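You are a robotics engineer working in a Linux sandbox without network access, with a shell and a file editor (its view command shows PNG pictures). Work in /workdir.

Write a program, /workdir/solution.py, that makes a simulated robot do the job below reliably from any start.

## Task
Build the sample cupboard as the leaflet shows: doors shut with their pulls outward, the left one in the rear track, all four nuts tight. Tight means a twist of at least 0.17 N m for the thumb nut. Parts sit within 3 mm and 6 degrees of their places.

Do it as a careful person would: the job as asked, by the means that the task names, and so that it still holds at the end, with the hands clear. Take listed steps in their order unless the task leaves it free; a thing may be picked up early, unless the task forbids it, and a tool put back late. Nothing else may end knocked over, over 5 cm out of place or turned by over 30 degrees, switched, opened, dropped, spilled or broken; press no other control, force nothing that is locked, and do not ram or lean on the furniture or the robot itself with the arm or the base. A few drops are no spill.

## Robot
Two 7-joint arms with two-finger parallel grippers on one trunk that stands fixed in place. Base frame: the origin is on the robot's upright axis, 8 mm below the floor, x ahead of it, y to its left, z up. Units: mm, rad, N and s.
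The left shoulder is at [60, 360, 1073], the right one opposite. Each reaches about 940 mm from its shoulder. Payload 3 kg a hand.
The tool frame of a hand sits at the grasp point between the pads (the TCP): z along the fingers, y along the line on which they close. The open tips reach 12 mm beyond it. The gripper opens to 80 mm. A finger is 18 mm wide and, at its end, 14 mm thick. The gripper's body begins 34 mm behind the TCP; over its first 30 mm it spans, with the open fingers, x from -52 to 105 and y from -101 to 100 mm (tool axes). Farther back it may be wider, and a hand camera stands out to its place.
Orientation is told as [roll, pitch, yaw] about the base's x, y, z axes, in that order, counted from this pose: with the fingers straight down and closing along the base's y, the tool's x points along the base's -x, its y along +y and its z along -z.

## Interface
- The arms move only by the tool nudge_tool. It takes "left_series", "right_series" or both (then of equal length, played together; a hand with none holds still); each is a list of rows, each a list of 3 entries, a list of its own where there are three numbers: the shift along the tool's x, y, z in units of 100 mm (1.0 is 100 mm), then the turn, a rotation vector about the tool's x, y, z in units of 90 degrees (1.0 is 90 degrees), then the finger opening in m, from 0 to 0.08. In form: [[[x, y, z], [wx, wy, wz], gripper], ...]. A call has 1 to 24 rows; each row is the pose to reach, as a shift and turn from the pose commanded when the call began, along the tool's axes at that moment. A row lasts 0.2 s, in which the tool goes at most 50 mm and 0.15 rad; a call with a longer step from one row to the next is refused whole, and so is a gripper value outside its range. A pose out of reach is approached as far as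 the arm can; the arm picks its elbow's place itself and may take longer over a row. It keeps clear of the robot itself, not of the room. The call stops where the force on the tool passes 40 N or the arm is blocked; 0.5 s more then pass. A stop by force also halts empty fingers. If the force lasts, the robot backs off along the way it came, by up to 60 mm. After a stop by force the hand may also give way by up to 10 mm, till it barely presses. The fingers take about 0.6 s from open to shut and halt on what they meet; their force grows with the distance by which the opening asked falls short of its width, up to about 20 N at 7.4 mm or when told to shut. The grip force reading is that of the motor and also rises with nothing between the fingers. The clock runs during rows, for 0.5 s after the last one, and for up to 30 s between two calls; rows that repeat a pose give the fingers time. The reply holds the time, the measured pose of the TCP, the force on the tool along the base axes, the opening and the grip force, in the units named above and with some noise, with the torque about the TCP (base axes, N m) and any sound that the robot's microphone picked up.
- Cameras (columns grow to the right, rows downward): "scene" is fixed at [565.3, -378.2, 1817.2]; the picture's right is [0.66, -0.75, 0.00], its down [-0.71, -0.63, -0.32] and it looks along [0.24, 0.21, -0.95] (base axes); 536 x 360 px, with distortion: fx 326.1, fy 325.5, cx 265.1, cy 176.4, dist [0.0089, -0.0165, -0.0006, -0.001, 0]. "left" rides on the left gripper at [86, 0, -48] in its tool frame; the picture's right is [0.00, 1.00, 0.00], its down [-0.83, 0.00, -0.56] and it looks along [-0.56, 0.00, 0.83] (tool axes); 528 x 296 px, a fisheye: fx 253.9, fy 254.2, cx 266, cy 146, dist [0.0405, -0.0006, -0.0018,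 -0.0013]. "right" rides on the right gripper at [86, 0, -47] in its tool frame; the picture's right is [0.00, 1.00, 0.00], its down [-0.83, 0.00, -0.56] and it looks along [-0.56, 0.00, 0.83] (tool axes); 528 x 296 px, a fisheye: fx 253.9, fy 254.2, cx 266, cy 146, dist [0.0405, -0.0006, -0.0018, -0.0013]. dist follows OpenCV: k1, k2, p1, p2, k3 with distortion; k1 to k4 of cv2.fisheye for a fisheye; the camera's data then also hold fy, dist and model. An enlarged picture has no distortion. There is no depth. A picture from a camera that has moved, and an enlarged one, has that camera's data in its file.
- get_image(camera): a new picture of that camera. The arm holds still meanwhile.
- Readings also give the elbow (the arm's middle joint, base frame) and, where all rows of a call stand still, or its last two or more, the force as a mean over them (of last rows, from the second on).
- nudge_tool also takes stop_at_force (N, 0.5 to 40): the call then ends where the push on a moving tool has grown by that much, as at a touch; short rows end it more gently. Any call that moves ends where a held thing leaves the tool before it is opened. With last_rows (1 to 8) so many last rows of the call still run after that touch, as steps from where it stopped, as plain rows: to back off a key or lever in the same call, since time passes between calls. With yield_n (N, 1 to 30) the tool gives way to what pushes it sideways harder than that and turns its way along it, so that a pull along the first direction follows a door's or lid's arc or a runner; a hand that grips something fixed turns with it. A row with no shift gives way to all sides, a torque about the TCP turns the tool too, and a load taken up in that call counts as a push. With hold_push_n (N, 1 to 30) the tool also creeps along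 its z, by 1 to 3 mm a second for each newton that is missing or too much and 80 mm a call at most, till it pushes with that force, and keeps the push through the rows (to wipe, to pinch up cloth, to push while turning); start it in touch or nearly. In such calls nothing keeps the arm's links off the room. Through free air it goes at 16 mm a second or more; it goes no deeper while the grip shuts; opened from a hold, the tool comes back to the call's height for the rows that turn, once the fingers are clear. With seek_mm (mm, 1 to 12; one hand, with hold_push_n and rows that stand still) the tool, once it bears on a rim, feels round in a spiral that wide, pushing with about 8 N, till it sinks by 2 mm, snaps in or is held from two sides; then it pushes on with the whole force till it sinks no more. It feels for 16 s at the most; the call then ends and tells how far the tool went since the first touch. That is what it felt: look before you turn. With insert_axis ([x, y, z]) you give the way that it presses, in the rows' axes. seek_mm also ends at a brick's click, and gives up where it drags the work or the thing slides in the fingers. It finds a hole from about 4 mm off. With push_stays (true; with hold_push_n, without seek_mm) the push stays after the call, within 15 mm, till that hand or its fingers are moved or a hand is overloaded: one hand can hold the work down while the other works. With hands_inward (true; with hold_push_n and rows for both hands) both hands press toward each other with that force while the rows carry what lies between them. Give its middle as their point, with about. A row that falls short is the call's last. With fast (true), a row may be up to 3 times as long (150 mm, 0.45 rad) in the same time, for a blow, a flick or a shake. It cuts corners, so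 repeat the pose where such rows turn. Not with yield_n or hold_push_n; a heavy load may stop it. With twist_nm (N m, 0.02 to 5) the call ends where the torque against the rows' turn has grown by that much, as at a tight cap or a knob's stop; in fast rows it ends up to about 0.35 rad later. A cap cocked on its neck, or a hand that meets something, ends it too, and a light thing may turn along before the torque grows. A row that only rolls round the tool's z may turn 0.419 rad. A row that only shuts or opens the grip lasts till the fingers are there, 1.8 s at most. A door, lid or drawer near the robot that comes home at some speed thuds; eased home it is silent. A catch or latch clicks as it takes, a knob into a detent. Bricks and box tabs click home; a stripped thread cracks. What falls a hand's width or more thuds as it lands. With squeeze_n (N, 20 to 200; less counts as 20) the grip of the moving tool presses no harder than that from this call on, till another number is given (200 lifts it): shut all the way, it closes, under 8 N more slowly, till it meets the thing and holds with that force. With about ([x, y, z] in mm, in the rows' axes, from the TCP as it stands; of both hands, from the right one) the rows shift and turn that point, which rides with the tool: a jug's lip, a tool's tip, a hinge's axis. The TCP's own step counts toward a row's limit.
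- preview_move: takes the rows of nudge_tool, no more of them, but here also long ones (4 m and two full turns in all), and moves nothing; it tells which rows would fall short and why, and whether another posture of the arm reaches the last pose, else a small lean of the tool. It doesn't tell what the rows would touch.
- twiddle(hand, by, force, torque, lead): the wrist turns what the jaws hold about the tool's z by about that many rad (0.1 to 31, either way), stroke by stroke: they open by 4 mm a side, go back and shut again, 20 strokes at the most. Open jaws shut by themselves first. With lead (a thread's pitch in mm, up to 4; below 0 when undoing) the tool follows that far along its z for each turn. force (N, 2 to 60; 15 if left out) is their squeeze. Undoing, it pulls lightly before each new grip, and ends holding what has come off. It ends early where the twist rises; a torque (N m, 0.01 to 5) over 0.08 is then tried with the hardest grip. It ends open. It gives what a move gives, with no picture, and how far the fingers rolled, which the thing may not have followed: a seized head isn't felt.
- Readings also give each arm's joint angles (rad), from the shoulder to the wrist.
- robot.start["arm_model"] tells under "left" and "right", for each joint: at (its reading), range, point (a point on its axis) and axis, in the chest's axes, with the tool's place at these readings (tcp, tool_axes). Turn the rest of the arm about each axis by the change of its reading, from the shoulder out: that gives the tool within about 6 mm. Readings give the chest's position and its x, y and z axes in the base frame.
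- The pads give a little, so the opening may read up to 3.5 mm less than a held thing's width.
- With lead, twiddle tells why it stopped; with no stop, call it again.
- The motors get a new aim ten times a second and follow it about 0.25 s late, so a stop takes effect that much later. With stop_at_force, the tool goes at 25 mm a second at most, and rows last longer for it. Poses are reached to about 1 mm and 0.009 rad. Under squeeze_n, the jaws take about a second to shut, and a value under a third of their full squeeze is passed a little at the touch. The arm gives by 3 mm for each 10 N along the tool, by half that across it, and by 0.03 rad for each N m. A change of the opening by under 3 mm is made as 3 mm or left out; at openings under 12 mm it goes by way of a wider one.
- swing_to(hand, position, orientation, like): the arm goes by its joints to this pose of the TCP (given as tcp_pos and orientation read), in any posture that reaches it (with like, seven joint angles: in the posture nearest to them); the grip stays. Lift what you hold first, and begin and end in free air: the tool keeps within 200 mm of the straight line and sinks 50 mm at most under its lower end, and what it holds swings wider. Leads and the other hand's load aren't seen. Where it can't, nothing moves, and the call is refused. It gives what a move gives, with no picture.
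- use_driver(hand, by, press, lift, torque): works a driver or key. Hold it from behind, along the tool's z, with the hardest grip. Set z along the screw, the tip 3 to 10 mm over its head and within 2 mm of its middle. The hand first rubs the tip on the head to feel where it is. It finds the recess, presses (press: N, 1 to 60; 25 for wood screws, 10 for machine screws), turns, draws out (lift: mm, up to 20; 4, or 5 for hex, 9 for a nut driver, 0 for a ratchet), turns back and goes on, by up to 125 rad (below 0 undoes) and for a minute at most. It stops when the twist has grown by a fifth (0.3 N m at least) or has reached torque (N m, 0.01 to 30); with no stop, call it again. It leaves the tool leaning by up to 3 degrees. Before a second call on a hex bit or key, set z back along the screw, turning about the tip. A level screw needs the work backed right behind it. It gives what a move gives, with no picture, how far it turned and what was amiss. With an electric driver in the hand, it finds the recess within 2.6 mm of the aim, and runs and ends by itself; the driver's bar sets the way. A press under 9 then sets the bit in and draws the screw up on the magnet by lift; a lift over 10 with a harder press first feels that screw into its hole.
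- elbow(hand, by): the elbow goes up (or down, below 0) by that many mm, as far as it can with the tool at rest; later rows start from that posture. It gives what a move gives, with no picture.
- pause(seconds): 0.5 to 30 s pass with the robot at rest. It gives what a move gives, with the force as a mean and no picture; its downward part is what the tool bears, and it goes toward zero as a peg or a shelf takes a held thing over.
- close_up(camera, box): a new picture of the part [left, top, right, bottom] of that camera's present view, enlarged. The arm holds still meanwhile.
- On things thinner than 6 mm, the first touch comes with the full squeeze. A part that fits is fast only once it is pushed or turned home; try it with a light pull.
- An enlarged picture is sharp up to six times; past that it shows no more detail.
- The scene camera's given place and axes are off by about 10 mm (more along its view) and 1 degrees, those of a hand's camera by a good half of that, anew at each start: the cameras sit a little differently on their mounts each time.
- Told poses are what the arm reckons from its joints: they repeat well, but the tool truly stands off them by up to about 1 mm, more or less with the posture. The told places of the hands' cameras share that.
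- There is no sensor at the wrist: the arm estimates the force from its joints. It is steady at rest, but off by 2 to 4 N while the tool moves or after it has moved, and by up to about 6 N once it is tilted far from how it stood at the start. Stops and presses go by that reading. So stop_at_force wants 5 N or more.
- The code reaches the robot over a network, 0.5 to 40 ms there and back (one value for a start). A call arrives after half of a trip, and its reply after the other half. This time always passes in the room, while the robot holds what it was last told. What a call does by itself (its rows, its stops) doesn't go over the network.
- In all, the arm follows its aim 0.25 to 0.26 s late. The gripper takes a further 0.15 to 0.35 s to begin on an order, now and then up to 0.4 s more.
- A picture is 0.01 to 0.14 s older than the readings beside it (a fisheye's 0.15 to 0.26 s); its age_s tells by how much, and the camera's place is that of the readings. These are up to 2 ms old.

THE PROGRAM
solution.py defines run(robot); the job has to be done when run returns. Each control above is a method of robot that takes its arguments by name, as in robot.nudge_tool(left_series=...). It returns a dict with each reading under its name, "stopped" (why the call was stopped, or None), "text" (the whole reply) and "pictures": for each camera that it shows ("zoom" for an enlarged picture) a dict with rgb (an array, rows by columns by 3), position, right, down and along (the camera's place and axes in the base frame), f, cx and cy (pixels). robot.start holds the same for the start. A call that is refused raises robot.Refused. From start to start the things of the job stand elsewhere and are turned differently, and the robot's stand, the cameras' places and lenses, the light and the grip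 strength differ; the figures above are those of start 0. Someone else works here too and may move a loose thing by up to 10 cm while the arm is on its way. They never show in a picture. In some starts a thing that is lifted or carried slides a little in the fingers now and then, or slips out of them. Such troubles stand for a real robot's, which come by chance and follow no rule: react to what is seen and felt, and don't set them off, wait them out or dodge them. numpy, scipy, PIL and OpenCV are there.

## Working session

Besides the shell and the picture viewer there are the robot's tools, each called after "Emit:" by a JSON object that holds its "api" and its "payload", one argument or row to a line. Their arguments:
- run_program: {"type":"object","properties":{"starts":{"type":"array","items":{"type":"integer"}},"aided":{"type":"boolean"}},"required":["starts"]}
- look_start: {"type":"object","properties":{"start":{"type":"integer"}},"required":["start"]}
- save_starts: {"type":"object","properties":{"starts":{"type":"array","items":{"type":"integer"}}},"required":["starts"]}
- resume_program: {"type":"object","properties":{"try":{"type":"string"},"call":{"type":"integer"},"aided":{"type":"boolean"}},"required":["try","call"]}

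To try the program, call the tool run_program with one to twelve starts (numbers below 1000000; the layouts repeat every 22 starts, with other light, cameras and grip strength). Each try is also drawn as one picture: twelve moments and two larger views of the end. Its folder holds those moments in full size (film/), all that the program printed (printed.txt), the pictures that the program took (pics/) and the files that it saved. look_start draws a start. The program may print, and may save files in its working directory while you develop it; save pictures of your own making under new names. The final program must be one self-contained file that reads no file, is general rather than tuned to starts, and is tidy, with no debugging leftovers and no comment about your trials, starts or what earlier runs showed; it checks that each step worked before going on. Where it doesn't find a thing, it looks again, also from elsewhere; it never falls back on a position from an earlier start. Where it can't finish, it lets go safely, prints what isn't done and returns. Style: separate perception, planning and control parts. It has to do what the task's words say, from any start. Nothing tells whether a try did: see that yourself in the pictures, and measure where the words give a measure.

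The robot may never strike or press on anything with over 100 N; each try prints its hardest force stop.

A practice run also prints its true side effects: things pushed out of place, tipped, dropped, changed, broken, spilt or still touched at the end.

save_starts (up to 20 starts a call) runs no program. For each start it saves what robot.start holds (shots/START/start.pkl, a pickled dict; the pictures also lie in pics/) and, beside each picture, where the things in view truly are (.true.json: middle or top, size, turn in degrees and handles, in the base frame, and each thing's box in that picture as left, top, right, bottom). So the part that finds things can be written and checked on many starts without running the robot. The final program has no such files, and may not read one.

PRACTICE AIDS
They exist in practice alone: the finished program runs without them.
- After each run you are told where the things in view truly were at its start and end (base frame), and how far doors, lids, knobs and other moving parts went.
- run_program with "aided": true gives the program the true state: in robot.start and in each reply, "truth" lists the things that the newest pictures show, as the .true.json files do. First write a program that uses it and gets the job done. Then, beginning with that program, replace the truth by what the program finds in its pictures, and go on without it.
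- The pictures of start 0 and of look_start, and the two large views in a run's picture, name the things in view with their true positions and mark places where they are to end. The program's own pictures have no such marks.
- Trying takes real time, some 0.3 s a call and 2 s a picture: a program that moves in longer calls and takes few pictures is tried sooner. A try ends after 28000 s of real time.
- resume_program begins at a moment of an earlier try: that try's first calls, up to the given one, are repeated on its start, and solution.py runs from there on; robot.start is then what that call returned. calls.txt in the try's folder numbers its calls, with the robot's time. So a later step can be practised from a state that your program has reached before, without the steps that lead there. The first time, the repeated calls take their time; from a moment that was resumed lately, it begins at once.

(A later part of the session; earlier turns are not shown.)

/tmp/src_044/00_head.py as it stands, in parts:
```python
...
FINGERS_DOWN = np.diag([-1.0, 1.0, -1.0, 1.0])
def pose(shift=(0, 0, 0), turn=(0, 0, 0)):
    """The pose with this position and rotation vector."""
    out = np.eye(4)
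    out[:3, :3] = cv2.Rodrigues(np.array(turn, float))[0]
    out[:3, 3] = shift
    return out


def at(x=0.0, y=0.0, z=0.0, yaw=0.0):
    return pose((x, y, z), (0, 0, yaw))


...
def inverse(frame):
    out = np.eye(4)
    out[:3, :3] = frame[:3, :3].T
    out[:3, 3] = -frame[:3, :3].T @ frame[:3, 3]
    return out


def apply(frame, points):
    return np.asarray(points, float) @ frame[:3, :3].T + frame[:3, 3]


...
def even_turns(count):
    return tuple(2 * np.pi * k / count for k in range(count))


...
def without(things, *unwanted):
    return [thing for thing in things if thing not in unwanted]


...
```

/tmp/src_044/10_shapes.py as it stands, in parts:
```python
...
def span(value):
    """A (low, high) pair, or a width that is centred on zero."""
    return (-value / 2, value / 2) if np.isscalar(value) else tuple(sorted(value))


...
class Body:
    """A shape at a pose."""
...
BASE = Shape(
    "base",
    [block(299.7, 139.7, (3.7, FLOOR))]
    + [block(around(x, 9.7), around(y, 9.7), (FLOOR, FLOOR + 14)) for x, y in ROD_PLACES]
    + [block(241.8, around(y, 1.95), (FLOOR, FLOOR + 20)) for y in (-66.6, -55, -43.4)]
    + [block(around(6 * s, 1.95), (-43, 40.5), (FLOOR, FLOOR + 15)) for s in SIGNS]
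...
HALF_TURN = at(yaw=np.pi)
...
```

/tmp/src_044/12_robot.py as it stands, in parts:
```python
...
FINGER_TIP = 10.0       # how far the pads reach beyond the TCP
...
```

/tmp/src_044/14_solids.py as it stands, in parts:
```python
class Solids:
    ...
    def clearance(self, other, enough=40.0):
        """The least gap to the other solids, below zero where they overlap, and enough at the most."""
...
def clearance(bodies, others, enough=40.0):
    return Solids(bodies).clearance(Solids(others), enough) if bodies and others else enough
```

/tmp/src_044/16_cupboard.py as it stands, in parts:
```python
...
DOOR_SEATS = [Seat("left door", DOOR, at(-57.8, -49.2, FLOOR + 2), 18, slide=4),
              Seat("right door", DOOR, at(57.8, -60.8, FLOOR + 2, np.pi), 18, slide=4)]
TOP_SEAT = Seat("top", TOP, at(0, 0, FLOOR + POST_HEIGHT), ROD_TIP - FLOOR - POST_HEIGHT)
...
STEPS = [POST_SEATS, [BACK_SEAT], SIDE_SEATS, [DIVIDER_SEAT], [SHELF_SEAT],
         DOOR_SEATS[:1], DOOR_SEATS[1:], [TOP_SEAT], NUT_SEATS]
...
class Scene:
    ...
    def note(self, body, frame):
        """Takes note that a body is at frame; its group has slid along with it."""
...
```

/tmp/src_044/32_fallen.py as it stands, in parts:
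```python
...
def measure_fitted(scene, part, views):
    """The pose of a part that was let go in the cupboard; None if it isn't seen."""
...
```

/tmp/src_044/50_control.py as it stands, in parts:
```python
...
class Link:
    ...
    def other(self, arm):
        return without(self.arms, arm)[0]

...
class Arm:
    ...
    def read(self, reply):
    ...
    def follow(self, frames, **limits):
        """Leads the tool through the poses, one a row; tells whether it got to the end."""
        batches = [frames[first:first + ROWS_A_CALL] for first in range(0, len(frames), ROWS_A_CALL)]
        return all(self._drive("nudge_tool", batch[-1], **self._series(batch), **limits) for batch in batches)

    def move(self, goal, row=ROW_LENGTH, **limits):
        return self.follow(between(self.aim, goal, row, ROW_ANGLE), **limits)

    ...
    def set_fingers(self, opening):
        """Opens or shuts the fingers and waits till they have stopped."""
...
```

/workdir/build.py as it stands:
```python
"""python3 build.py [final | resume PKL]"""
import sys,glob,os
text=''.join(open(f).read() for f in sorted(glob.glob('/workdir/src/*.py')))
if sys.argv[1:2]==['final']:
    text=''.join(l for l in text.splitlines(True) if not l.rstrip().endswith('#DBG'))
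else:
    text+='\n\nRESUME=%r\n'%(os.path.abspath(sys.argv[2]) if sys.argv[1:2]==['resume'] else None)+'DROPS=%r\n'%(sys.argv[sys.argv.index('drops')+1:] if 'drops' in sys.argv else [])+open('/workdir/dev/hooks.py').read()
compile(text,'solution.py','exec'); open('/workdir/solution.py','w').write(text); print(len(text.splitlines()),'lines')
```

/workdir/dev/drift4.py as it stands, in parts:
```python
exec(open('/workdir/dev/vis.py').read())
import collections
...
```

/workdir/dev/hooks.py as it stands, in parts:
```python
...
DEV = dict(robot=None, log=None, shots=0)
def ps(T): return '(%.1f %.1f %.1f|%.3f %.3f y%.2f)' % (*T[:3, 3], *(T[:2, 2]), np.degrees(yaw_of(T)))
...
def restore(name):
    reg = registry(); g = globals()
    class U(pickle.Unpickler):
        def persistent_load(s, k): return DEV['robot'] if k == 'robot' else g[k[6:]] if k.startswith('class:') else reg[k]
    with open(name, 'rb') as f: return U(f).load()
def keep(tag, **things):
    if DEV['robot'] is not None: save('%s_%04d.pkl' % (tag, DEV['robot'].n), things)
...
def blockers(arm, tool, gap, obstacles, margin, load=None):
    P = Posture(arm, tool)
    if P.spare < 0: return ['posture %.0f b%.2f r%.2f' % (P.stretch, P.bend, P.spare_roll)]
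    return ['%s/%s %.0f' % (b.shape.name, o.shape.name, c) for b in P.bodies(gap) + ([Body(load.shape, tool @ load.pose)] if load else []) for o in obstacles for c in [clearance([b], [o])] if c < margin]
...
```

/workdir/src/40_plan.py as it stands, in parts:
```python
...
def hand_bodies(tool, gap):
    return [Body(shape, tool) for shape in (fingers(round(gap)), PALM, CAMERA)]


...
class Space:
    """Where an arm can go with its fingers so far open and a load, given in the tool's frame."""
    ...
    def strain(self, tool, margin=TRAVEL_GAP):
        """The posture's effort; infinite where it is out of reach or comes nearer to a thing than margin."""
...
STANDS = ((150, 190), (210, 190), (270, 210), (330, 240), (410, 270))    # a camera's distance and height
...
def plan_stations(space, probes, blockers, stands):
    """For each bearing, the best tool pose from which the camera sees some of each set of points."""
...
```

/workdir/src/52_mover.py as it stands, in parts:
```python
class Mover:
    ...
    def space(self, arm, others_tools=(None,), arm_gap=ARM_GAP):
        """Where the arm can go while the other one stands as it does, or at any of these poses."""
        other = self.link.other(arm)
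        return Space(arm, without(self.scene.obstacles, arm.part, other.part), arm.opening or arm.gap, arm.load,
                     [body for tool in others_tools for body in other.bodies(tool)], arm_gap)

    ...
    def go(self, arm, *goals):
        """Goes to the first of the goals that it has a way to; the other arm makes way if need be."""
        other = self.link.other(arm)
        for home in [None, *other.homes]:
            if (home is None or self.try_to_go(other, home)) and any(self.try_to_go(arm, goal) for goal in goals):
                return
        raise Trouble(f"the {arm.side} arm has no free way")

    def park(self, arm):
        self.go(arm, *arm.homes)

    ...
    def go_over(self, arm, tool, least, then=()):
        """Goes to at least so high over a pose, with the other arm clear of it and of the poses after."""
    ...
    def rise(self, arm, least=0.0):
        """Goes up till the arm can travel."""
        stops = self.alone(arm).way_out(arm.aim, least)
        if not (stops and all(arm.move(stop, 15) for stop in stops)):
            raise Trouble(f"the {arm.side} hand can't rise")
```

```bash
cd /workdir && sed -n 150,334p src/20_vision.py; sed -n 150,201p src/32_fallen.py; sed -n 470,510p src/40_plan.py
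```

```text
        slope = (self.pixels - self.view.centre) / self.view.focal
        per_mm = (camera[:3, :2].T - slope[:, :, None] * camera[:3, 2]) * self.scale[:, None, None]
        per_mm = per_mm @ frame[:3, :3]
        return np.concatenate([per_mm, np.cross(apply(inverse(frame), self.points)[:, None], per_mm)], axis=2)

    def find_edges(self, reach):
        """Looks across each point for the nearest contrasts: sets offsets and strengths."""
        across = np.arange(-reach - 1, reach + 1.1, 0.5)
        line = self.pixels[:, None] + across[:, None] * self.normals[:, None]
        profile = sum(self.view.sample(line + k * self.tangents[:, None]) for k in (-1.3, 0, 1.3)) / 3
        slope = np.linalg.norm(profile[:, 2:] - profile[:, :-2], axis=2)
        before, here, after = slope[:, :-2], slope[:, 1:-1], slope[:, 2:]
        peaks = np.where((here > before) & (here >= after), here, 0)
        place = across[2:-2] + 0.25 * (after - before) / np.maximum(2 * here - before - after, 1e-6)
        best = np.argsort(-peaks, axis=1)[:, :4]
        peaks = np.take_along_axis(peaks, best, 1)
        self.offsets = np.where(peaks > 0, np.take_along_axis(place, best, 1), 0)
        self.strengths = peaks ** 2 / (peaks ** 2 + (1.2 + 2.5 * self.view.noise) ** 2)
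        self.strengths *= np.sqrt(np.minimum(1, 3 * peaks / (peaks[:, :1] + 1e-6)))
        self.variance = 0.3 ** 2 + self.count * (0.15 ** 2 + (0.8 * self.roughness) ** 2) / 2

    def matches(self, shift, width):
        """With the points moved by shift pixels: the offsets to aim at and how sure each is."""
        width = np.hypot(width, self.roughness)[:, None]
        fits = self.strengths * np.exp(-0.5 * ((self.offsets - shift[:, None]) / width) ** 2)
        sharp = fits ** 3
        return (sharp * self.offsets).sum(1) / (sharp.sum(1) + 1e-30), fits.max(1)


@dataclass
class Fit:
    """A measured pose, and the share of the expected edges that was found there."""
    pose: np.ndarray
    score: float = 0.0


def solve_matches(outlines, slopes, sigma, done, widths):
    """The step of the unknowns that lays the outlines on their edges.

    slopes tell how the unknowns move each point across its edge; sigma is their
    spread before the measurement, and done the step that was taken already.
    """
    step = np.zeros(len(sigma))
    for width in widths:
        matrix, pull = np.diag(sigma ** -2.0), -done / sigma ** 2
        for outline, slope in zip(outlines, slopes):
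            aim, sure = outline.matches(slope @ step, width)
            weighted = slope.T * (sure / (sure + 0.15) / outline.variance)
            matrix, pull = matrix + weighted @ slope, pull + weighted @ aim
        step = np.linalg.solve(matrix, pull)
    return step


def measured_outlines(body, views, others, reach):
    outlines = [Outline(body, view, others) for view in views]
    outlines = [outline for outline in outlines if len(outline)]
    for outline in outlines:
        outline.find_edges(reach)
    return outlines


def across(outline, frame):
    return np.einsum("nk,nkj->nj", outline.normals, outline.motion(frame))


def share_found(outlines, shifts):
    """The share of the outlines that lies on edges; a few short ones don't count in full."""
    found = sum((o.matches(shift, 0.9)[1] * o.count ** -0.5).sum() for o, shift in zip(outlines, shifts))
    return float(found / max(10.0, sum((o.count ** -0.5).sum() for o in outlines)))


def refine(body, views, sigma, pivot, others, done):
    """Lays a body that the step done brings within a few pixels of its place exactly on the edges."""
    fixed = inverse(pivot) @ body.pose
    for reach, widths in NARROWING:
        frame = stepped(pivot, done)
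        outlines = measured_outlines(Body(body.shape, frame @ fixed), views, others, reach)
        slopes = [across(outline, frame) for outline in outlines]
        step = solve_matches(outlines, slopes, sigma, done, widths)
        done = step_between(pivot, stepped(frame, step))
    return Fit(stepped(pivot, done) @ fixed, share_found(outlines, [slope @ step for slope in slopes]))


def likely_steps(body, views, sigma, pivot, others, count):
    """Steps within about 2.5 sigma that bring the body's outline near edges of its direction."""
    lots = np.random.default_rng(0)
    outlines = [outline for outline in (Outline(body, view, others, 6.0) for view in views) if len(outline)]
    if not outlines:
        return []
    tables = []
    for outline in outlines:
        chance = outline.count ** -0.5
        chosen = lots.choice(len(outline), min(len(outline), 240 // len(outlines)), False, chance / chance.sum())
        tables.append((outline.view, outline.pixels[chosen], outline.motion(pivot)[chosen],
                       direction_of(outline.normals[chosen])))
    motion = np.concatenate([table[2] for table in tables]).reshape(-1, 6)
    metric = 2 * motion.T @ motion / len(motion)

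    def rate(steps, width):
        total = 0
        for view, pixels, slope, directions in tables:
            moved = pixels[:, :, None] + slope @ steps.T + 0.5
            x, y = (moved[:, k].clip(0, view.size[k] - 1).astype(int) for k in (0, 1))
            total += (1 / (1 + (np.float32(view.edge_distances[directions[:, None], y, x]) / width) ** 2)).sum(0)
        return 2 * total / len(motion) - 0.004 * ((steps / sigma) ** 2).sum(1)

    def distinct(steps, rates, apart, number):
        kept = []
        while len(kept) < number and rates.max() > -np.inf:
            kept.append(steps[rates.argmax()])
            change = steps - kept[-1]
            rates = np.where(((change @ metric) * change).sum(1) < apart ** 2, -np.inf, rates)
        return np.array(kept)

    width = max(2.0, np.sqrt(np.diag(metric) @ sigma ** 2) / 5)
    steps = np.vstack([np.zeros(6), lots.normal(size=(3000, 6)) * sigma * lots.uniform(0.2, 1.4, (3000, 1))])
    for number in (24, 16, 10, 6):
        steps = distinct(steps, rate(steps, width), 1.5 * width, number)
        root = np.linalg.cholesky(np.linalg.inv(np.diag(sigma ** -2.0) * 4 + metric * 2 / width ** 2))
        steps = np.vstack([steps, np.repeat(steps, 70, 0) + lots.normal(size=(70 * len(steps), 6)) @ root.T])
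        width = max(1.3, width / 1.8)
    return distinct(steps, rate(steps, width), 4.0, count)


def locate(body, views, sigma, others=(), pivot=None):
    """Measures the pose of a body that is known to about sigma, along and about pivot's axes."""
    pivot = body.pose if pivot is None else pivot
    sigma, others = np.array(sigma, float), without(others, body)
    fits = [refine(body, views, sigma, pivot, others, step)
            for step in likely_steps(body, views, sigma, pivot, others, 3)]
    return max(fits, key=lambda fit: fit.score, default=Fit(body.pose))


def relocate(body, views, sigma, others, pivot=None):
    """As locate, for a body that now and then is a few times farther off."""
    near, far = (locate(body, views, np.multiply(sigma, factor), others, pivot) for factor in (1, 3))
    return far if far.score > near.score + 0.04 else near


def adjust(sightings, freedom, others=()):
    """Moves bodies and camera offsets together till all outlines lie on their edges.

    sightings are (body, views); freedom gives the sigma of each body or offset that may move.
    """
    sigma = np.concatenate(list(freedom.values()), dtype=float)
    done = np.zeros(len(sigma))
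    for reach, widths in NARROWING:
        outlines, slopes = [], []
        for body, views in sightings:
            for outline in measured_outlines(body, views, without(others, body), reach):
                effects = {body: across(outline, body.pose), outline.view.offset: -across(outline, outline.view.pose)}
                outlines.append(outline)
                slopes.append(np.hstack([effects.get(thing, 0 * effects[body]) for thing in freedom]))
        step = solve_matches(outlines, slopes, sigma, done, widths)
        done = done + step
        for thing, part in zip(freedom, step.reshape(-1, 6)):
            thing.pose = stepped(thing.pose, part)
    return share_found(outlines, [slope @ step for slope in slopes])


def reconcile(sightings, freedom, others=()):
    """As adjust, for cameras that may be many pixels off: each view is first searched alone."""
    sigma = np.concatenate(list(freedom.values()), dtype=float)
    equations = []
    for body, views in sightings:
        for view in views:
            fit = locate(body, [view], (7, 7, 7, 0.012, 0.012, 0.02), others)
            outline = Outline(body, view, without(others, body))
            if fit.score > 0.4 and len(outline):
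                effects = {body: outline.motion(body.pose), view.offset: -outline.motion(view.pose)}
                slope = np.dstack([effects.get(thing, 0 * effects[body]) for thing in freedom])
                aim = view.project(apply(fit.pose @ inverse(body.pose), outline.points))[0] - outline.pixels
                equations.append((slope.reshape(-1, len(sigma)), aim.ravel()))
    step = np.zeros(len(sigma))
    for _ in range(8):
        matrix, pull = np.diag(sigma ** -2.0), np.zeros(len(sigma))
        for slope, aim in equations:
            weight = 6 / (len(aim) + ((slope @ step - aim) ** 2).sum())
            matrix, pull = matrix + weight * slope.T @ slope, pull + weight * slope.T @ aim
        step = np.linalg.solve(matrix, pull)
    for thing, part in zip(freedom, step.reshape(-1, 6)):
        thing.pose = stepped(thing.pose, part)
    return adjust(sightings, freedom, others)


    """Looks in the views, helped by earlier ones, for a body that has moved or fallen; tells whether it was found."""
    frame = find_shifted(scene, body, views) if len(scene.group_of(body)) > 1 or body is scene.base else None
    if frame is not None:
        dbg("  found in group", body.shape.name, ps(body.pose), ps(frame))  #DBG
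        scene.note(body, frame)
        return True
    if body.shape is NUT:
        frame = find_stray_nut(scene, body, views)
    elif body in scene.loose and earlier:
        keep("tumbled", views=earlier + views, part=body, scene=scene)  #DBG
        frame = find_tumbled(scene, body, earlier + views)
    if frame is not None:
        dbg("  found", body.shape.name, ps(body.pose), ps(frame))  #DBG
        body.pose = frame
        track_neighbours(scene, body, earlier + views)
    return frame is not None


# ======================================================================
# Perception: measuring parts against the cupboard
# ======================================================================


def track_cupboard(scene, landmark, views):
    """Measures where the cupboard stands, by one of its parts; tells whether that was seen."""
    fit = relocate(landmark, views, (1.5, 1.5, 0.5, 0.001, 0.001, 0.008), scene.things)
    dbg("  tracked", round(fit.score, 2), step_between(landmark.pose, fit.pose) * K6)  #DBG
    if fit.score > SEEN - 0.1:
        scene.note(scene.base, upright(fit.pose @ inverse(landmark.pose) @ scene.base.pose))
    return fit.score > SEEN - 0.1


def measure_held(scene, part, tool, posts, views, offsets):
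    """Measures a held part, the cupboard and some of its posts in the same views."""
    base = scene.base
    if not track_cupboard(scene, base, views):
        raise Missing(base)
    fit = relocate(part, views, (2, 1.0, 2.5, 0.012, 0.04, 0.012), scene.things, tool)
    if fit.score < SEEN - 0.1:
        raise Trouble(f"the {part.shape.name} isn't seen in the hand")
    part.pose, before = fit.pose, base.pose
    freedom = {base: (1, 1, 1, 0.001, 0.001, 0.005), part: (1.5, 1.5, 1.5, 0.01, 0.01, 0.02),
               **{post: (0.5, 0.5, 0.3, 0.003, 0.003, 0.05) for post in posts},
               **{offset: (0.4, 0.4, 0.4, 0.0015, 0.0015, 0.0015) for offset in offsets}}
    score = (  #DBG
    adjust([(body, views) for body in (base, part, *posts)], freedom, scene.things)
    )  #DBG
    for body in without(scene.fitted.values(), *posts):
        body.pose = base.pose @ inverse(before) @ body.pose
    dbg("  adjusted", round(fit.score, 2), round(score, 2), step_between(before, base.pose) * K6)  #DBG


        options = []
        for (reach, height), swivel, pitch in itertools.product(stands, (0, 0.45, -0.45), (0.3, 0)):
            tool = (at(*middle, yaw=bearing) @ at(-reach, 0, height, swivel) @ pose(turn=(0, -pitch, 0))
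                    @ FINGERS_DOWN @ at(*-camera.mount[:3, 3]))
            if len(options) < 5 and space.strain(tool, 2 * TRAVEL_GAP) < 1:
                shares = [seen.mean() for seen in np.split(camera.would_see(tool, points, blockers), splits)]
                options.append(Station(tool, bearing, np.prod(shares) ** (1 / len(shares)) / np.hypot(reach, height)))
        stations += sorted((option for option in options if option.worth > 0), key=lambda option: option.worth)[-1:]
    return stations


def probes_on(*bodies):
    """Some points on the bodies' edges."""
    points = np.concatenate([apply(body.pose, body.shape.edges_from(np.array([1e3, 0, 1e3]))[0]) for body in bodies])
    return points[np.random.default_rng(0).permutation(len(points))[:80]]


# ======================================================================
# Planning: room to work in
# ======================================================================

EASY_REACH = 740.0
EDGE_GAP = 8.0          # kept to the table's front edge
OVERHANG = 30.0         # how far the cupboard may stand over it at a pinch
NUT_ROOM = 35.0         # what a tilted hand needs between a nut and the cupboard
CREEP = 6.0             # how far the cupboard may shift while it is worked on
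RACK_PLAY = 40.0        # how far the rack may be drawn nearer to reach its last panel
LYING_POST = pose((-POST_HEIGHT / 2, 0, POST.high[0]), (0, np.pi / 2, 0))


def obstacles_at(seat, base, scene):
    """What will stand on the table, with the base at that pose, when it is the seat's turn."""
    done = [other for step in itertools.takewhile(lambda step: seat not in step, STEPS) for other in step]
    return ([Body(BASE, base), *scene.fixtures, *scene.room] + [Body(other.shape, base @ other.pose) for other in done]
            + [part for part in scene.loose if all(part.shape is not other.shape for other in done)])


def overreach(arms, points):
    reach = np.array([np.linalg.norm((points - arm.shoulder)[:, :2], axis=1) for arm in arms])
    return ((reach - EASY_REACH).clip(0) / 60) ** 2
```

```bash
cd /workdir && ls runs/046_start213/film runs/046_start213/*.pkl; cat src/14_solids.py
```

```text
runs/046_start213/inspect_1235.pkl
runs/046_start213/inspect_1330.pkl
runs/046_start213/job_1192.pkl
runs/046_start213/job_1330.pkl
runs/046_start213/log.pkl
runs/046_start213/measure_1198.pkl
runs/046_start213/sight_1217.pkl

runs/046_start213/film:
00_0s.png
01_47s.png
02_123s.png
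03_216s.png
04_345s.png
05_568s.png
06_909s.png
07_1120s.png
08_1380s.png
09_1698s.png
10_2092s.png
11_2457s.png
class Solids:
    """The solids of some bodies as rounded boxes, for measuring clearances."""

    def __init__(self, bodies):
        self.centres = np.concatenate([apply(b.pose, b.shape.solids.mean(1)) for b in bodies])
        self.axes = np.concatenate([np.broadcast_to(b.pose[:3, :3].T, (len(b.shape.solids), 3, 3)) for b in bodies])
        self.radii = np.concatenate([b.shape.rounding for b in bodies])
        sizes = np.concatenate([b.shape.solids[:, 1] - b.shape.solids[:, 0] for b in bodies])
        self.halves = sizes / 2 - self.radii[:, None]
        self.reach = (np.abs(self.axes) * self.halves[:, :, None]).sum(1) + self.radii[:, None]

    def nearest(self, chosen, points):
        """The point of each chosen box that is nearest to a point."""
        axes, centres, halves = self.axes[chosen], self.centres[chosen], self.halves[chosen]
        local = np.einsum("nij,nj->ni", axes, points - centres).clip(-halves, halves)
        return centres + np.einsum("nij,ni->nj", axes, local)

    def clearance(self, other, enough=40.0):
        """The least gap to the other solids, below zero where they overlap, and enough at the most."""
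        apart = np.abs(self.centres[:, None] - other.centres) - self.reach[:, None] - other.reach
        mine, theirs = np.nonzero((apart < enough).all(2))
        if not len(mine):
            return enough
        there = other.centres[theirs]
        for _ in range(3):
            here = self.nearest(mine, there)
            there = other.nearest(theirs, here)
        crossed = np.cross(self.axes[mine][:, :, None], other.axes[theirs][:, None]).reshape(-1, 9, 3)
        ways = np.concatenate([self.axes[mine], other.axes[theirs], crossed, (there - here)[:, None]], axis=1)
        ways = unit(ways + 1e-6 * UP)
        gaps = np.abs(np.einsum("nkj,nj->nk", ways, other.centres[theirs] - self.centres[mine]))
        for solids, chosen in ((self, mine), (other, theirs)):
            gaps -= (np.abs(ways @ solids.axes[chosen].transpose(0, 2, 1)) * solids.halves[chosen][:, None]).sum(2)
            gaps -= solids.radii[chosen][:, None]
        return min(enough, gaps.max(1).min())


def clearance(bodies, others, enough=40.0):
    return Solids(bodies).clearance(Solids(others), enough) if bodies and others else enough
```

```bash
cd /workdir && sed -n 1,75p src/10_shapes.py && cat > dev/wipe.py <<'EOF'
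exec(open('/workdir/dev/vis.py').read())
def wipes(seat):
    tips=np.array(list(itertools.product(span(18),span(28),[FINGER_TIP])))
    out=[]
    cup=[Body(BASE,at())]+[Body(s.shape,s.pose) for st in STEPS for s in st if s is not seat]
    for x,level,bearing,tilt,yaw in itertools.product((0,-25,25),(115,100),(0,0.5,-0.5,0.9,-0.9),(0.45,0.6,0.75,0.9,1.05),even_turns(8)):
        tool=at(yaw=bearing)@pose(turn=(tilt,0,0))@FINGERS_DOWN@at(yaw=yaw)
        P=apply(tool,tips); tip=P[P[:,1]>P[:,1].max()-0.1].mean(0)
        tool=at(*(seat.pose[0,3]+x,seat.pose[1,3]-4,level)-tip)@tool
        if clearance(hand_bodies(at(y=4)@tool,0),cup)>2: out.append((tool,(x,level,bearing,tilt,round(yaw,1))))
    return out
W={s:wipes(s) for s in DOOR_SEATS}
for s in W: print(s.name,len(W[s]),sorted(set(w[1][1:] for w in W[s] if w[1][0]==0),key=lambda w:w[2])[:12])
for r in sorted(sum((glob.glob('runs/'+a) for a in sys.argv[1:]),[])):
    job=restore(sorted(glob.glob(r+'/job_*'))[-1])['job']; sc=job.scene
    if TOP_SEAT not in sc.fitted: continue
    o=[]
    for s in DOOR_SEATS:
        for arm in job.arms:
            sp=Space(arm,without(sc.obstacles,sc.fitted[s],*sc.loose),0)
            o.append(sum(sp.strain(sc.base.pose@t,2)<np.inf and sp.strain(sc.base.pose@at(y=-22)@t,2)<np.inf for t,_ in W[s]))
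    st=[]
    for arm in job.arms:
        pr=[apply(sc.base.pose,[(s*99.8+10*np.cos(a),y-0.5,80+10*np.sin(a)) for a in even_turns(6)]) for s,y in((-1,-53.2),(1,-64.8))]
        S=plan_stations(Space(arm,sc.obstacles,80),pr,sc.things,STANDS)
        st.append(sorted([apply(inverse(sc.base.pose),arm.camera.pose(s.tool)[:3,3]).round().astype(int).tolist() for s in S],key=lambda p:abs(p[0]))[:2])
    print(r[5:],ps(sc.base.pose),o,st)
EOF
time python3 dev/wipe.py '036*' '039*'
```

```text
# ======================================================================
# The kit's shapes
# ======================================================================


def span(value):
    """A (low, high) pair, or a width that is centred on zero."""
    return (-value / 2, value / 2) if np.isscalar(value) else tuple(sorted(value))


def block(x, y, z):
    return np.array([span(x), span(y), span(z)], float).T


def around(middle, width):
    return middle - width / 2, middle + width / 2


class Shape:
    """Blocks and upright cylinders, with the edges that a camera sees of them.

    The origin is the middle of the foot. rods are (x, y, radius, low, high),
    rings are (centre, radius, axis) and lines are pairs of points on a face.
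    The true edges stray from these by about roughness.
    """

    def __init__(self, name, blocks=(), rods=(), rings=(), lines=(), symmetry=2, roughness=0.12):
        self.name, self.symmetry, self.roughness = name, symmetry, roughness
        self.blocks = np.array(blocks, float).reshape(-1, 2, 3)
        self.rods = np.array(rods, float).reshape(-1, 5)
        self.solids = np.array(list(self.blocks) + [
            block(around(x, 2 * r), around(y, 2 * r), (low, high)) for x, y, r, low, high in rods])
        self.low, self.high = self.solids[:, 0].min(0), self.solids[:, 1].max(0)
        self.middle = (self.low + self.high) / 2
        self.height = self.high[2]
        self.corners = np.array(list(itertools.product(*zip(self.low, self.high))))
        self.rounding = np.r_[np.zeros(len(self.blocks)), np.ptp(self.solids[len(self.blocks):], axis=1).min(1) / 2]
        self.rings, self.lines = rings, lines

    @cached_property
    def pieces(self):
        pieces = [edge for low, high in self.blocks for edge in self._block_edges(low, high)]
        pieces += [self._line(*ends) for ends in self.lines]
        pieces += [arc for ring in self.rings for arc in self._ring(*ring)]
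        return [piece for piece in pieces if len(piece[0])]

    @cached_property
    def edges(self):
        return self._joined(self.pieces)

    @cached_property
    def creases(self):
        inner = [edge for low, high in self.blocks for edge in self._block_edges(low, high, 3)]
        return self._joined(inner or self.pieces)

    @staticmethod
    def _joined(pieces):
        numbers = [np.full(len(points), k) for k, (points, _) in enumerate(pieces)]
        return (np.concatenate([p for p, _ in pieces]), np.concatenate([t for _, t in pieces]),
                np.concatenate(numbers))

    @staticmethod
    def _line(start, end):
        start, end = np.array(start, float), np.array(end, float)
        length, tangent = np.linalg.norm(end - start), unit(end - start)
        along = np.linspace(1, length - 1, int(length - 0.9) if length > 3.5 else 0)
        return start + along[:, None] * tangent, np.tile(tangent, (len(along), 1))

    @staticmethod
    def _ring(centre, radius, axis):
        first, second = np.eye(3)[(axis + 1) % 3], np.eye(3)[(axis + 2) % 3]
        angles = np.linspace(0, 2 * np.pi, 4 * int(2 * radius + 0.1), endpoint=False)
        for arc in np.split(angles[:, None], 4):
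            yield (np.array(centre) + radius * (np.cos(arc) * first + np.sin(arc) * second),
                   np.cos(arc) * second - np.sin(arc) * first)
left door 14 [(115, 0, 0.9, 4.7), (115, 0, 0.9, 1.6), (100, 0, 0.9, 4.7), (115, 0, 1.05, 4.7), (115, 0, 1.05, 1.6), (100, 0, 1.05, 4.7)]
right door 116 [(115, 0, 0.6, 4.7), (100, 0, 0.6, 4.7), (115, 0, 0.6, 1.6), (115, 0, 0.75, 4.7), (115, 0, 0.75, 1.6), (100, 0, 0.75, 4.7), (115, 0, 0.9, 5.5), (115, 0, 0.9, 4.7), (115, 0, 0.9, 0.8), (115, 0, 0.9, 2.4), (100, 0, 0.9, 5.5), (115, 0, 0.9, 1.6)]
036_start198 (634.1 -55.2 748.4|0.000 0.000 y86.73) [0, 0, 0, 0] [[[40, -200, 274], [75, -185, 274]], [[5, -217, 286], [-36, -213, 286]]]
036_start199 (593.4 -45.6 738.3|0.000 -0.000 y-95.88) [np.int64(5), 5, np.int64(99), np.int64(88)] [[[16, -211, 273], [-24, -210, 273]], [[17, -203, 269], [-21, -203, 269]]]
036_start200 (616.1 -8.9 748.2|0.000 -0.000 y-94.91) [np.int64(5), 5, np.int64(99), np.int64(96)] [[[15, -206, 265], [-24, -205, 265]], [[-18, -207, 268], [20, -206, 268]]]
036_start201 (593.6 197.1 731.9|0.000 0.000 y-79.42) [np.int64(11), 5, np.int64(87), np.int64(99)] [[[5, -211, 273], [-35, -207, 273]], [[9, -213, 271], [-31, -210, 271]]]
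036_start203 (480.0 -171.2 733.1|0.000 -0.000 y-102.88) [5, 5, np.int64(99), np.int64(19)] [[[-19, -222, 280], [24, -221, 280]], [[0, -202, 263], [-35, -205, 263]]]
036_start204 (488.4 124.0 748.8|0.000 0.000 y-80.90) [np.int64(4), 5, np.int64(88), np.int64(93)] [[[19, -209, 277], [-20, -209, 277]], [[-18, -206, 264], [21, -205, 264]]]
036_start205 (523.6 61.0 742.3|0.000 0.000 y-77.03) [5, np.int64(5), np.int64(94), np.int64(85)] [[[-1, -209, 262], [38, -207, 263]], [[10, -195, 264], [-25, -194, 264]]]
036_start206 (602.7 65.8 732.4|0.000 0.000 y-85.36) [5, 5, np.int64(96), np.int64(93)] [[[-4, -209, 269], [35, -205, 269]], [[-10, -206, 266], [29, -204, 266]]]
036_start207 (649.0 -22.7 731.5|0.000 -0.000 y-94.37) [np.int64(5), 5, np.int64(99), np.int64(92)] [[[13, -215, 265], [-28, -213, 265]], [[5, -202, 265], [-32, -199, 265]]]
036_start208 (550.4 118.7 749.4|0.000 0.000 y-77.61) [5, np.int64(5), np.int64(93), np.int64(91)] [[[6, -223, 274], [-37, -219, 274]], [[8, -212, 268], [-32, -209, 268]]]
036_start209 (560.2 215.2 747.1|0.000 0.000 y-73.03) [np.int64(9), np.int64(5), np.int64(89), np.int64(99)] [[[-10, -208, 268], [29, -206, 268]], [[-7, -210, 271], [32, -206, 271]]]
039_start210 (614.0 -64.1 730.0|0.000 -0.000 y-104.73) [np.int64(5), 5, np.int64(92), np.int64(89)] [[[-2, -216, 267], [39, -211, 267]], [[3, -212, 267], [-37, -209, 268]]]
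039_start211 (502.2 -93.5 736.2|0.000 0.000 y-86.56) [5, 5, np.int64(94), np.int64(85)] [[[-19, -214, 276], [22, -211, 278]], [[-9, -216, 273], [32, -213, 273]]]
039_start212 (431.7 28.8 733.4|0.000 0.000 y-81.70) [np.int64(6), 5, np.int64(90), np.int64(84)] [[[15, -214, 271], [-25, -213, 269]], [[-19, -208, 266], [20, -208, 266]]]
039_start213 (515.1 -64.8 734.4|0.000 -0.000 y-96.16) [5, 5, np.int64(95), np.int64(84)] [[[17, -201, 275], [-20, -201, 275]], [[14, -208, 277], [-25, -207, 277]]]
039_start214 (572.1 -150.7 733.1|0.000 -0.000 y-103.55) [np.int64(5), 5, np.int64(100), np.int64(85)] [[[-3, -205, 268], [35, -200, 268]], [[1, -214, 269], [-40, -209, 269]]]
039_start215 (481.7 53.5 737.1|0.000 0.000 y-75.25) [5, 5, np.int64(93), np.int64(83)] [[[3, -205, 265], [-34, -201, 265]], [[2, -203, 263], [-36, -199, 263]]]
039_start216 (613.7 57.1 740.2|0.000 0.000 y-86.24) [np.int64(5), np.int64(5), np.int64(99), np.int64(91)] [[[-10, -211, 272], [30, -208, 272]], [[-10, -202, 269], [28, -200, 269]]]
039_start217 (527.0 15.8 745.2|0.000 -0.000 y-93.86) [np.int64(6), 5, np.int64(91), np.int64(89)] [[[12, -214, 276], [-29, -211, 276]], [[11, -206, 266], [-28, -203, 266]]]
039_start218 (577.5 84.2 737.7|0.000 -0.000 y-92.62) [np.int64(10), 5, np.int64(91), np.int64(95)] [[[0, -218, 278], [41, -213, 278]], [[3, -202, 273], [-33, -198, 273]]]
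039_start219 (519.0 74.7 746.7|0.000 0.000 y-86.62) [np.int64(6), 5, np.int64(91), np.int64(91)] [[[-2, -199, 264], [34, -195, 264]], [[-8, -201, 261], [29, -198, 261]]]
039_start220 (633.0 -55.8 748.4|0.000 0.000 y85.02) [0, 0, 0, 0] [[[55, -206, 281], [91, -187, 281]], [[10, -213, 276], [-30, -210, 276]]]
039_start221 (591.5 -42.5 739.0|0.000 -0.000 y-94.92) [np.int64(5), 5, np.int64(99), np.int64(88)] [[[14, -212, 277], [-26, -211, 277]], [[11, -206, 275], [-28, -204, 275]]]
real	0m16.616s
user	0m16.454s
sys	0m0.072s
```

```bash
cd /workdir && tail -2 runs/046_start213/calls.txt | cut -c1-100 && cp runs/046_start213/job_1330.pkl /tmp/job_1649.pkl && cat > dev/special.py <<'EOF'
def special(job):
    R=DEV['robot']; scene=job.scene; arm=job.worker; F=job.fitter
    for a in job.arms: a.aim=a.tool
    arm.opening=40; arm.follow([arm.aim],squeeze_n=200)
    def base():
        B=[t for t in R.truth if t['name']=='cupboard base'][0]; return B,at(*B['centre'][:2],scene.table,np.radians(B['yaw']))
    def state():
        B,P=base(); Bi=inverse(P)
        return B['centre'],B['yaw'],B['tilt'],[(apply(Bi,t['centre'])[:2].round(0).tolist(),t['tilt']) for t in R.truth if t['name'] in('sliding door','lipped shelf')],(Bi[:3,:3]@arm.force).round(1)
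    scene.note(scene.base,base()[1])
    def look():
        pr=[apply(scene.base.pose,[(s*99.8+10*np.cos(a),y-0.5,80+10*np.sin(a)) for a in even_turns(6)]) for s,y in((-1,-53.2),(1,-64.8))]
        S=plan_stations(job.mover.space(arm),pr,scene.things,STANDS[1:])
        s=min(S,key=lambda s:abs(apply(inverse(scene.base.pose),arm.camera.pose(s.tool)[:3,3])[0]))
        arm.opening=80; job.mover.go(arm,s.tool); views=arm.look(scene.base.corners)
        keep('doors',views=views,scene=scene)
        for seat in DOOR_SEATS:
            f=measure_fitted(scene,scene.fitted[seat],views); print(' seen',seat.name,f is not None and ps(inverse(scene.base.pose)@f))
        print(state())
    job.mover.park(job.mover.link.other(arm))
    look()
    tips=np.array(list(itertools.product(span(18),span(28),[FINGER_TIP])))
    for seat,ways in ((DOOR_SEATS[1],((1,3),(2.5,3),(4,3),(4,4))),(DOOR_SEATS[0],((1,3),(2.5,3),(4,3),(4,-14)))):
        tool=pose(turn=(0.9,0,0))@FINGERS_DOWN@at(yaw=1.5*np.pi)
        P=apply(tool,tips); tip=P[P[:,1]>P[:,1].max()-0.1].mean(0)
        tool=at(*(seat.pose[0,3],seat.pose[1,3]-4,100)-tip)@tool
        B=scene.base.pose
        if job.mover.space(arm).strain(B@at(y=-22)@tool,2)==np.inf: tool=tool@HALF_TURN
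        arm.set_fingers(0); job.mover.go_over(arm,B@at(y=-22)@tool,0); arm.move(B@at(y=-22)@tool,10); arm.move(B@at(y=-6)@tool,5)
        print(seat.name,state())
        for depth,way in ways:
            arm.move(B@at(0,depth)@tool,1); print(' in',depth,state())
            arm.move(B@at(way,depth)@tool,1); print(' slid',way,state())
            arm.move(B@at(way,-6)@tool,1); print(' out',state()); arm.move(B@at(0,-6)@tool,5)
        arm.move(B@at(y=-22)@tool,5); job.mover.rise(arm); look()
EOF
python3 build.py resume /tmp/job_1649.pkl
```

```text
1648 2455.8 s nudge_tool
1649 2456.7 s nudge_tool
3133 lines
```

Emit:
{"api": "resume_program", "payload": {
  "try": "046_start213",
  "call": 1649,
  "aided": true
}}

```text
start 213: the program ran to its end; ended at 2576 s after 71 calls; force stops 0; side effects: none; picture: runs/047_start213/film.png
truly, at the start (base frame, mm): cupboard base middle [635.0, -122.0, 819.0], turned -96.0 degrees; corner post middle [468.0, -351.0, 811.0], turned -102.0 degrees; corner post middle [527.0, -364.0, 811.0], turned -102.0 degrees; corner post middle [586.0, -376.0, 811.0], turned -102.0 degrees; corner post middle [645.0, -388.0, 811.0], turned -102.0 degrees; back panel middle [747.0, 180.0, 808.0], turned -118.0 degrees; side panel middle [595.0, 171.0, 808.0], turned -118.0 degrees; sliding door middle [667.0, 293.0, 806.0], turned -118.0 degrees; side panel middle [650.0, 142.0, 808.0], turned -118.0 degrees; sliding door middle [722.0, 264.0, 806.0], turned -118.0 degrees; divider panel middle [569.0, 241.0, 777.0], turned -118.0 degrees; lipped shelf middle [762.0, -146.0, 746.0], turned -96.0 degrees; cupboard top middle [596.0, -509.0, 767.0], turned 174.0 degrees; thumb nut middle [531.0, -13.0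, 742.0], turned -62.0 degrees; thumb nut middle [470.0, -117.0, 742.0], turned 158.0 degrees; thumb nut middle [441.0, -184.0, 742.0], turned -65.0 degrees
truly, at the end (base frame, mm): cupboard base middle [535.0, -84.0, 819.0], turned -100.0 degrees; corner post middle [565.0, -226.0, 815.0], turned -11.0 degrees; corner post middle [612.0, 39.0, 815.0], turned -10.0 degrees; corner post middle [504.0, 59.0, 815.0], turned -10.0 degrees; corner post middle [457.0, -207.0, 815.0], turned -7.0 degrees; side panel middle [513.0, -210.0, 815.0], turned 170.0 degrees; sliding door middle [465.0, -127.0, 815.0], turned 80.0 degrees; side panel middle [556.0, 44.0, 815.0], turned -10.0 degrees; sliding door middle [496.0, -21.0, 815.0], turned -100.0 degrees; cupboard top middle [535.0, -83.0, 899.0], turned -100.0 degrees; thumb nut middle [565.0, -226.0, 898.0], turned -18.0 degrees; thumb nut middle [504.0, 59.0, 898.0], turned 138.0 degrees; thumb nut middle [612.0, 40.0, 898.0], turned -49.0 degrees; thumb nut middle [457.0, -207.0, 898.0], turned -177.0 degrees; peg board middle [556.0, -370.0, 752.0], turned -102.0 degrees
 -58.0], 2), ([-55.0, -48.0], 1)], array([-0.3, -6.6,  0.6]))
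 slid 3 ([532.0, -84.0, 819.0], -99.0, 0, [([54.0, -58.0], 2), ([-55.0, -48.0], 1)], array([-0.7, -6.1,  0.7]))
 out ([532.0, -84.0, 819.0], -99.0, 0, [([54.0, -61.0], 0), ([-55.0, -48.0], 0)], array([-1. ,  0. , -0.3]))
 in 4 ([532.0, -84.0, 819.0], -99.0, 0, [([54.0, -58.0], 2), ([-55.0, -48.0], 1)], array([-0.8, -6.7,  0.7]))
 slid 4 ([532.0, -84.0, 819.0], -99.0, 0, [([54.0, -58.0], 2), ([-55.0, -48.0], 1)], array([-1.1, -5. , -0.2]))
 out ([532.0, -84.0, 819.0], -99.0, 0, [([54.0, -61.0], 0), ([-55.0, -48.0], 0)], array([-1.2,  0.3,  1.5]))
 seen left door (-55.3 -47.7 15.1|0.004 -0.001 y-0.20)
 seen right door (54.9 -60.9 16.8|-0.002 -0.007 y-179.93)
([532.0, -84.0, 819.0], -99.0, 0, [([54.0, -61.0], 0), ([-55.0, -48.0], 0)], array([-1.5,  0.5,  0. ]))
left door ([532.0, -84.0, 819.0], -99.0, 0, [([54.0, -61.0], 0), ([-55.0, -48.0], 0)], array([-0.9,  0.1,  0.5]))
 in 1 ([532.0, -84.0, 819.0], -99.0, 0, [([54.0, -61.0], 0), ([-55.0, -48.0], 1)], array([-0.9, -2.8,  1.4]))
 slid 3 ([532.0, -84.0, 819.0], -99.0, 0, [([54.0, -61.0], 0), ([-55.0, -48.0], 1)], array([-0.7, -5.1, -0.8]))
 out ([532.0, -84.0, 819.0], -99.0, 0, [([54.0, -61.0], 0), ([-55.0, -48.0], 0)], array([-0.9,  1.5, -0.4]))
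 in 2.5 ([534.0, -84.0, 819.0], -100.0, 0, [([55.0, -61.0], 0), ([-54.0, -49.0], 1)], array([-0.9, -5.2,  0.7]))
 slid 3 ([534.0, -84.0, 819.0], -100.0, 0, [([55.0, -61.0], 0), ([-54.0, -49.0], 1)], array([-0.9, -5.2,  1. ]))
 out ([534.0, -84.0, 819.0], -100.0, 0, [([55.0, -61.0], 0), ([-54.0, -49.0], 0)], array([-1.3,  0.1,  0.9]))
 in 4 ([534.0, -84.0, 819.0], -100.0, 0, [([55.0, -61.0], 0), ([-54.0, -48.0], 1)], array([-1.7, -7.8,  1.2]))
 slid 3 ([534.0, -84.0, 819.0], -100.0, 0, [([54.0, -60.0], 0), ([-54.0, -48.0], 1)], array([-1.2, -7.3,  1.1]))
 out ([534.0, -84.0, 819.0], -100.0, 0, [([54.0, -60.0], 0), ([-54.0, -49.0], 0)], array([-2.2,  0.1,  0.1]))
 in 4 ([534.0, -84.0, 819.0], -100.0, 0, [([54.0, -60.0], 0), ([-54.0, -48.0], 1)], array([-1.1, -6.4,  0.1]))
 slid -14 ([535.0, -84.0, 819.0], -100.0, 0, [([55.0, -61.0], 0), ([-54.0, -49.0], 1)], array([-0.9, -6.6,  1.2]))
 out ([535.0, -84.0, 819.0], -100.0, 0, [([55.0, -61.0], 0), ([-55.0, -49.0], 0)], array([-0.9,  0. ,  0. ]))
 seen left door (-55.4 -47.6 15.0|0.004 -0.002 y-0.31)
 seen right door (54.9 -61.3 16.9|-0.001 -0.005 y-179.57)
([535.0, -84.0, 819.0], -100.0, 0, [([55.0, -61.0], 0), ([-55.0, -49.0], 0)], array([-0.9,  0. ,  0.4]))
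```

```bash
cd /workdir && head -16 runs/047_start213/printed.txt; ls runs/047_start213/v runs/047_start213/film
```

```text
 seen left door (-55.2 -47.8 15.2|0.003 0.001 y-0.23)
 seen right door (54.9 -60.8 16.9|-0.000 -0.004 y179.90)
([532.0, -84.0, 819.0], -99.0, 0, [([54.0, -61.0], 0), ([-55.0, -48.0], 0)], array([-1.2, -0.9,  1.6]))
right door ([532.0, -84.0, 819.0], -99.0, 0, [([54.0, -61.0], 0), ([-55.0, -48.0], 0)], array([-1.2, -0.2,  0. ]))
 in 1 ([532.0, -84.0, 819.0], -99.0, 0, [([54.0, -58.0], 2), ([-55.0, -48.0], 1)], array([-1.9, -1.5, -0.1]))
 slid 3 ([532.0, -84.0, 819.0], -99.0, 0, [([54.0, -58.0], 2), ([-55.0, -48.0], 1)], array([-1.7, -1.8, -0.6]))
 out ([532.0, -84.0, 819.0], -99.0, 0, [([54.0, -61.0], 0), ([-55.0, -48.0], 0)], array([-1. ,  0.3,  0.3]))
 in 2.5 ([532.0, -84.0, 819.0], -99.0, 0, [([54.0, -58.0], 2), ([-55.0, -48.0], 1)], array([-1.7, -3.3,  1.2]))
 slid 3 ([532.0, -84.0, 819.0], -99.0, 0, [([54.0, -58.0], 2), ([-55.0, -48.0], 1)], array([-0.8, -2.6,  1.6]))
 out ([532.0, -84.0, 819.0], -99.0, 0, [([54.0, -61.0], 0), ([-55.0, -48.0], 0)], array([-0.5,  0.8,  1.3]))
 in 4 ([532.0, -84.0, 819.0], -99.0, 0, [([54.0, -58.0], 2), ([-55.0, -48.0], 1)], array([-0.3, -6.6,  0.6]))
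 slid 3 ([532.0, -84.0, 819.0], -99.0, 0, [([54.0, -58.0], 2), ([-55.0, -48.0], 1)], array([-0.7, -6.1,  0.7]))
 out ([532.0, -84.0, 819.0], -99.0, 0, [([54.0, -61.0], 0), ([-55.0, -48.0], 0)], array([-1. ,  0. , -0.3]))
 in 4 ([532.0, -84.0, 819.0], -99.0, 0, [([54.0, -58.0], 2), ([-55.0, -48.0], 1)], array([-0.8, -6.7,  0.7]))
 slid 4 ([532.0, -84.0, 819.0], -99.0, 0, [([54.0, -58.0], 2), ([-55.0, -48.0], 1)], array([-1.1, -5. , -0.2]))
 out ([532.0, -84.0, 819.0], -99.0, 0, [([54.0, -61.0], 0), ([-55.0, -48.0], 0)], array([-1.2,  0.3,  1.5]))
runs/047_start213/film:
00_1830s.png
01_1928s.png
02_1928s.png
03_2036s.png
04_2144s.png
05_2144s.png
06_2257s.png
07_2257s.png
08_2377s.png
09_2502s.png
10_2502s.png
11_2576s.png

runs/047_start213/v:
1656_zoom.png
1689_zoom.png
1720_zoom.png
```

View /workdir/runs/047_start213/v/1720_zoom.png

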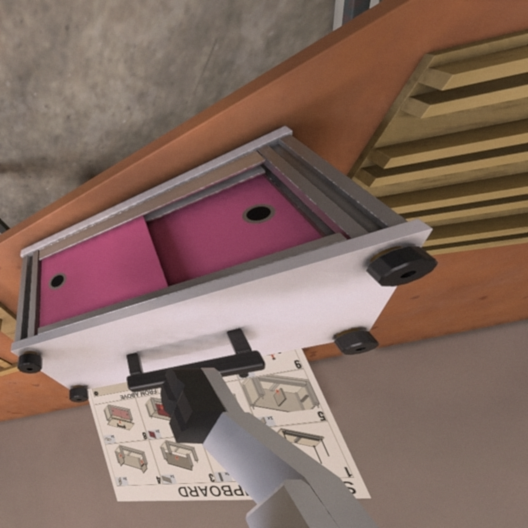

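```bash
cd /workdir && grep -n "== left door" -A14 runs/039_start213/dbg.txt | cut -c1-120; ls runs/039_start213/sight*
```

```text
252:[617 922s c177] == left door
253-[617 922s c177] take door left 0.81 (20.4 0.0 110.5|0.149 0.000 y0.00) 8
254-[623 932s c177]   measured door 0.85 [ -1.43   1.02  -0.47 -23.08   1.85  12.38]
255-[627 938s c177]   gripped 8.1 [2.6 0.4 0.5]
256-[628 940s c177]   lifted 8.1 [ 0.3  1.4 -0.7]
257-[635 950s c178]   station right 60 1.4 6
258-[640 955s c178]   station right 135 0.9 5
259-[644 956s c179]   tracked 0.82 [ 0.54  0.8   2.4   0.45 -1.34  0.74]
260-[644 956s c180]   adjusted 0.85 0.85 [-0.3   0.02  0.11 -0.16 -0.82 -0.31]
261-[644 956s c180]   held [ 0.23  0.35  0.5   0.67  0.37 -1.72]
262-[644 956s c180]   facing 54
263-[649 967s c180]   align [-0.61  0.25] [ 0.13 -0.04]
264-[652 969s c180]   align [-0.61  0.24] [ 0.61 -0.25]
265-[655 971s c180]   align [ 0.22 -0.5 ] [0.2  0.43]
266-[656 973s c180]   enter [0 0] -5.8 [ 0.7  0.3 -1.1]
runs/039_start213/sight_0244.pkl
runs/039_start213/sight_0289.pkl
runs/039_start213/sight_0352.pkl
runs/039_start213/sight_0401.pkl
runs/039_start213/sight_0444.pkl
runs/039_start213/sight_0487.pkl
runs/039_start213/sight_0524.pkl
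runs/039_start213/sight_0564.pkl
runs/039_start213/sight_0606.pkl
runs/039_start213/sight_0644.pkl
runs/039_start213/sight_0702.pkl
runs/039_start213/sight_0759.pkl
runs/039_start213/sight_0796.pkl
runs/039_start213/sight_0934.pkl
runs/039_start213/sight_1078.pkl
runs/039_start213/sight_1217.pkl
```

```bash
cd /workdir && python3 - <<'EOF'
s=open('dev/special.py').read()
s=s[:s.index("    look()\n")]+'''    for seat,ways in ((DOOR_SEATS[1],((0.8,3,6),(1.0,3,-6),(0.6,3,6))),(DOOR_SEATS[0],((0.8,1.5,6),(1.0,1.5,-4),(0.7,1.5,-6)))):
        for k,(tilt,depth,way) in enumerate(ways):
            scene.note(scene.base,base()[1]); B=scene.base.pose; arm.opening=80
            tool=at(85*np.sign(seat.pose[0,3]),seat.pose[1,3]-4,122)@pose(turn=(tilt,0,0))@at(0,40,FINGER_TIP)@FINGERS_DOWN
            sp=Space(arm,without(scene.obstacles,scene.fitted[seat]),80)
            out=at(0,-25,3)
            tool=min((tool,tool@HALF_TURN),key=lambda t:sp.strain(B@t,0)+sp.strain(B@out@t,0))
            print(seat.name,tilt,blockers(arm,B@tool,80,without(scene.obstacles,scene.fitted[seat]),6))
            if sp.strain(B@tool,0)==np.inf: continue
            arm.set_fingers(80); job.mover.go_over(arm,B@out@tool,0); arm.move(B@out@tool,10); arm.move(B@at(y=-6)@tool,5)
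            print(' pre',state())
            arm.move(B@at(0,depth)@tool,1); print(' in',depth,state())
            arm.move(B@at(way,depth)@tool,1); print(' slid',way,state())
            arm.move(B@at(way,-6)@tool,1); print(' out',state()); arm.move(B@out@tool,5); job.mover.rise(arm)
'''
open('dev/special.py','w').write(s)
EOF
python3 build.py resume /tmp/job_1649.pkl
```

```text
3133 lines
```

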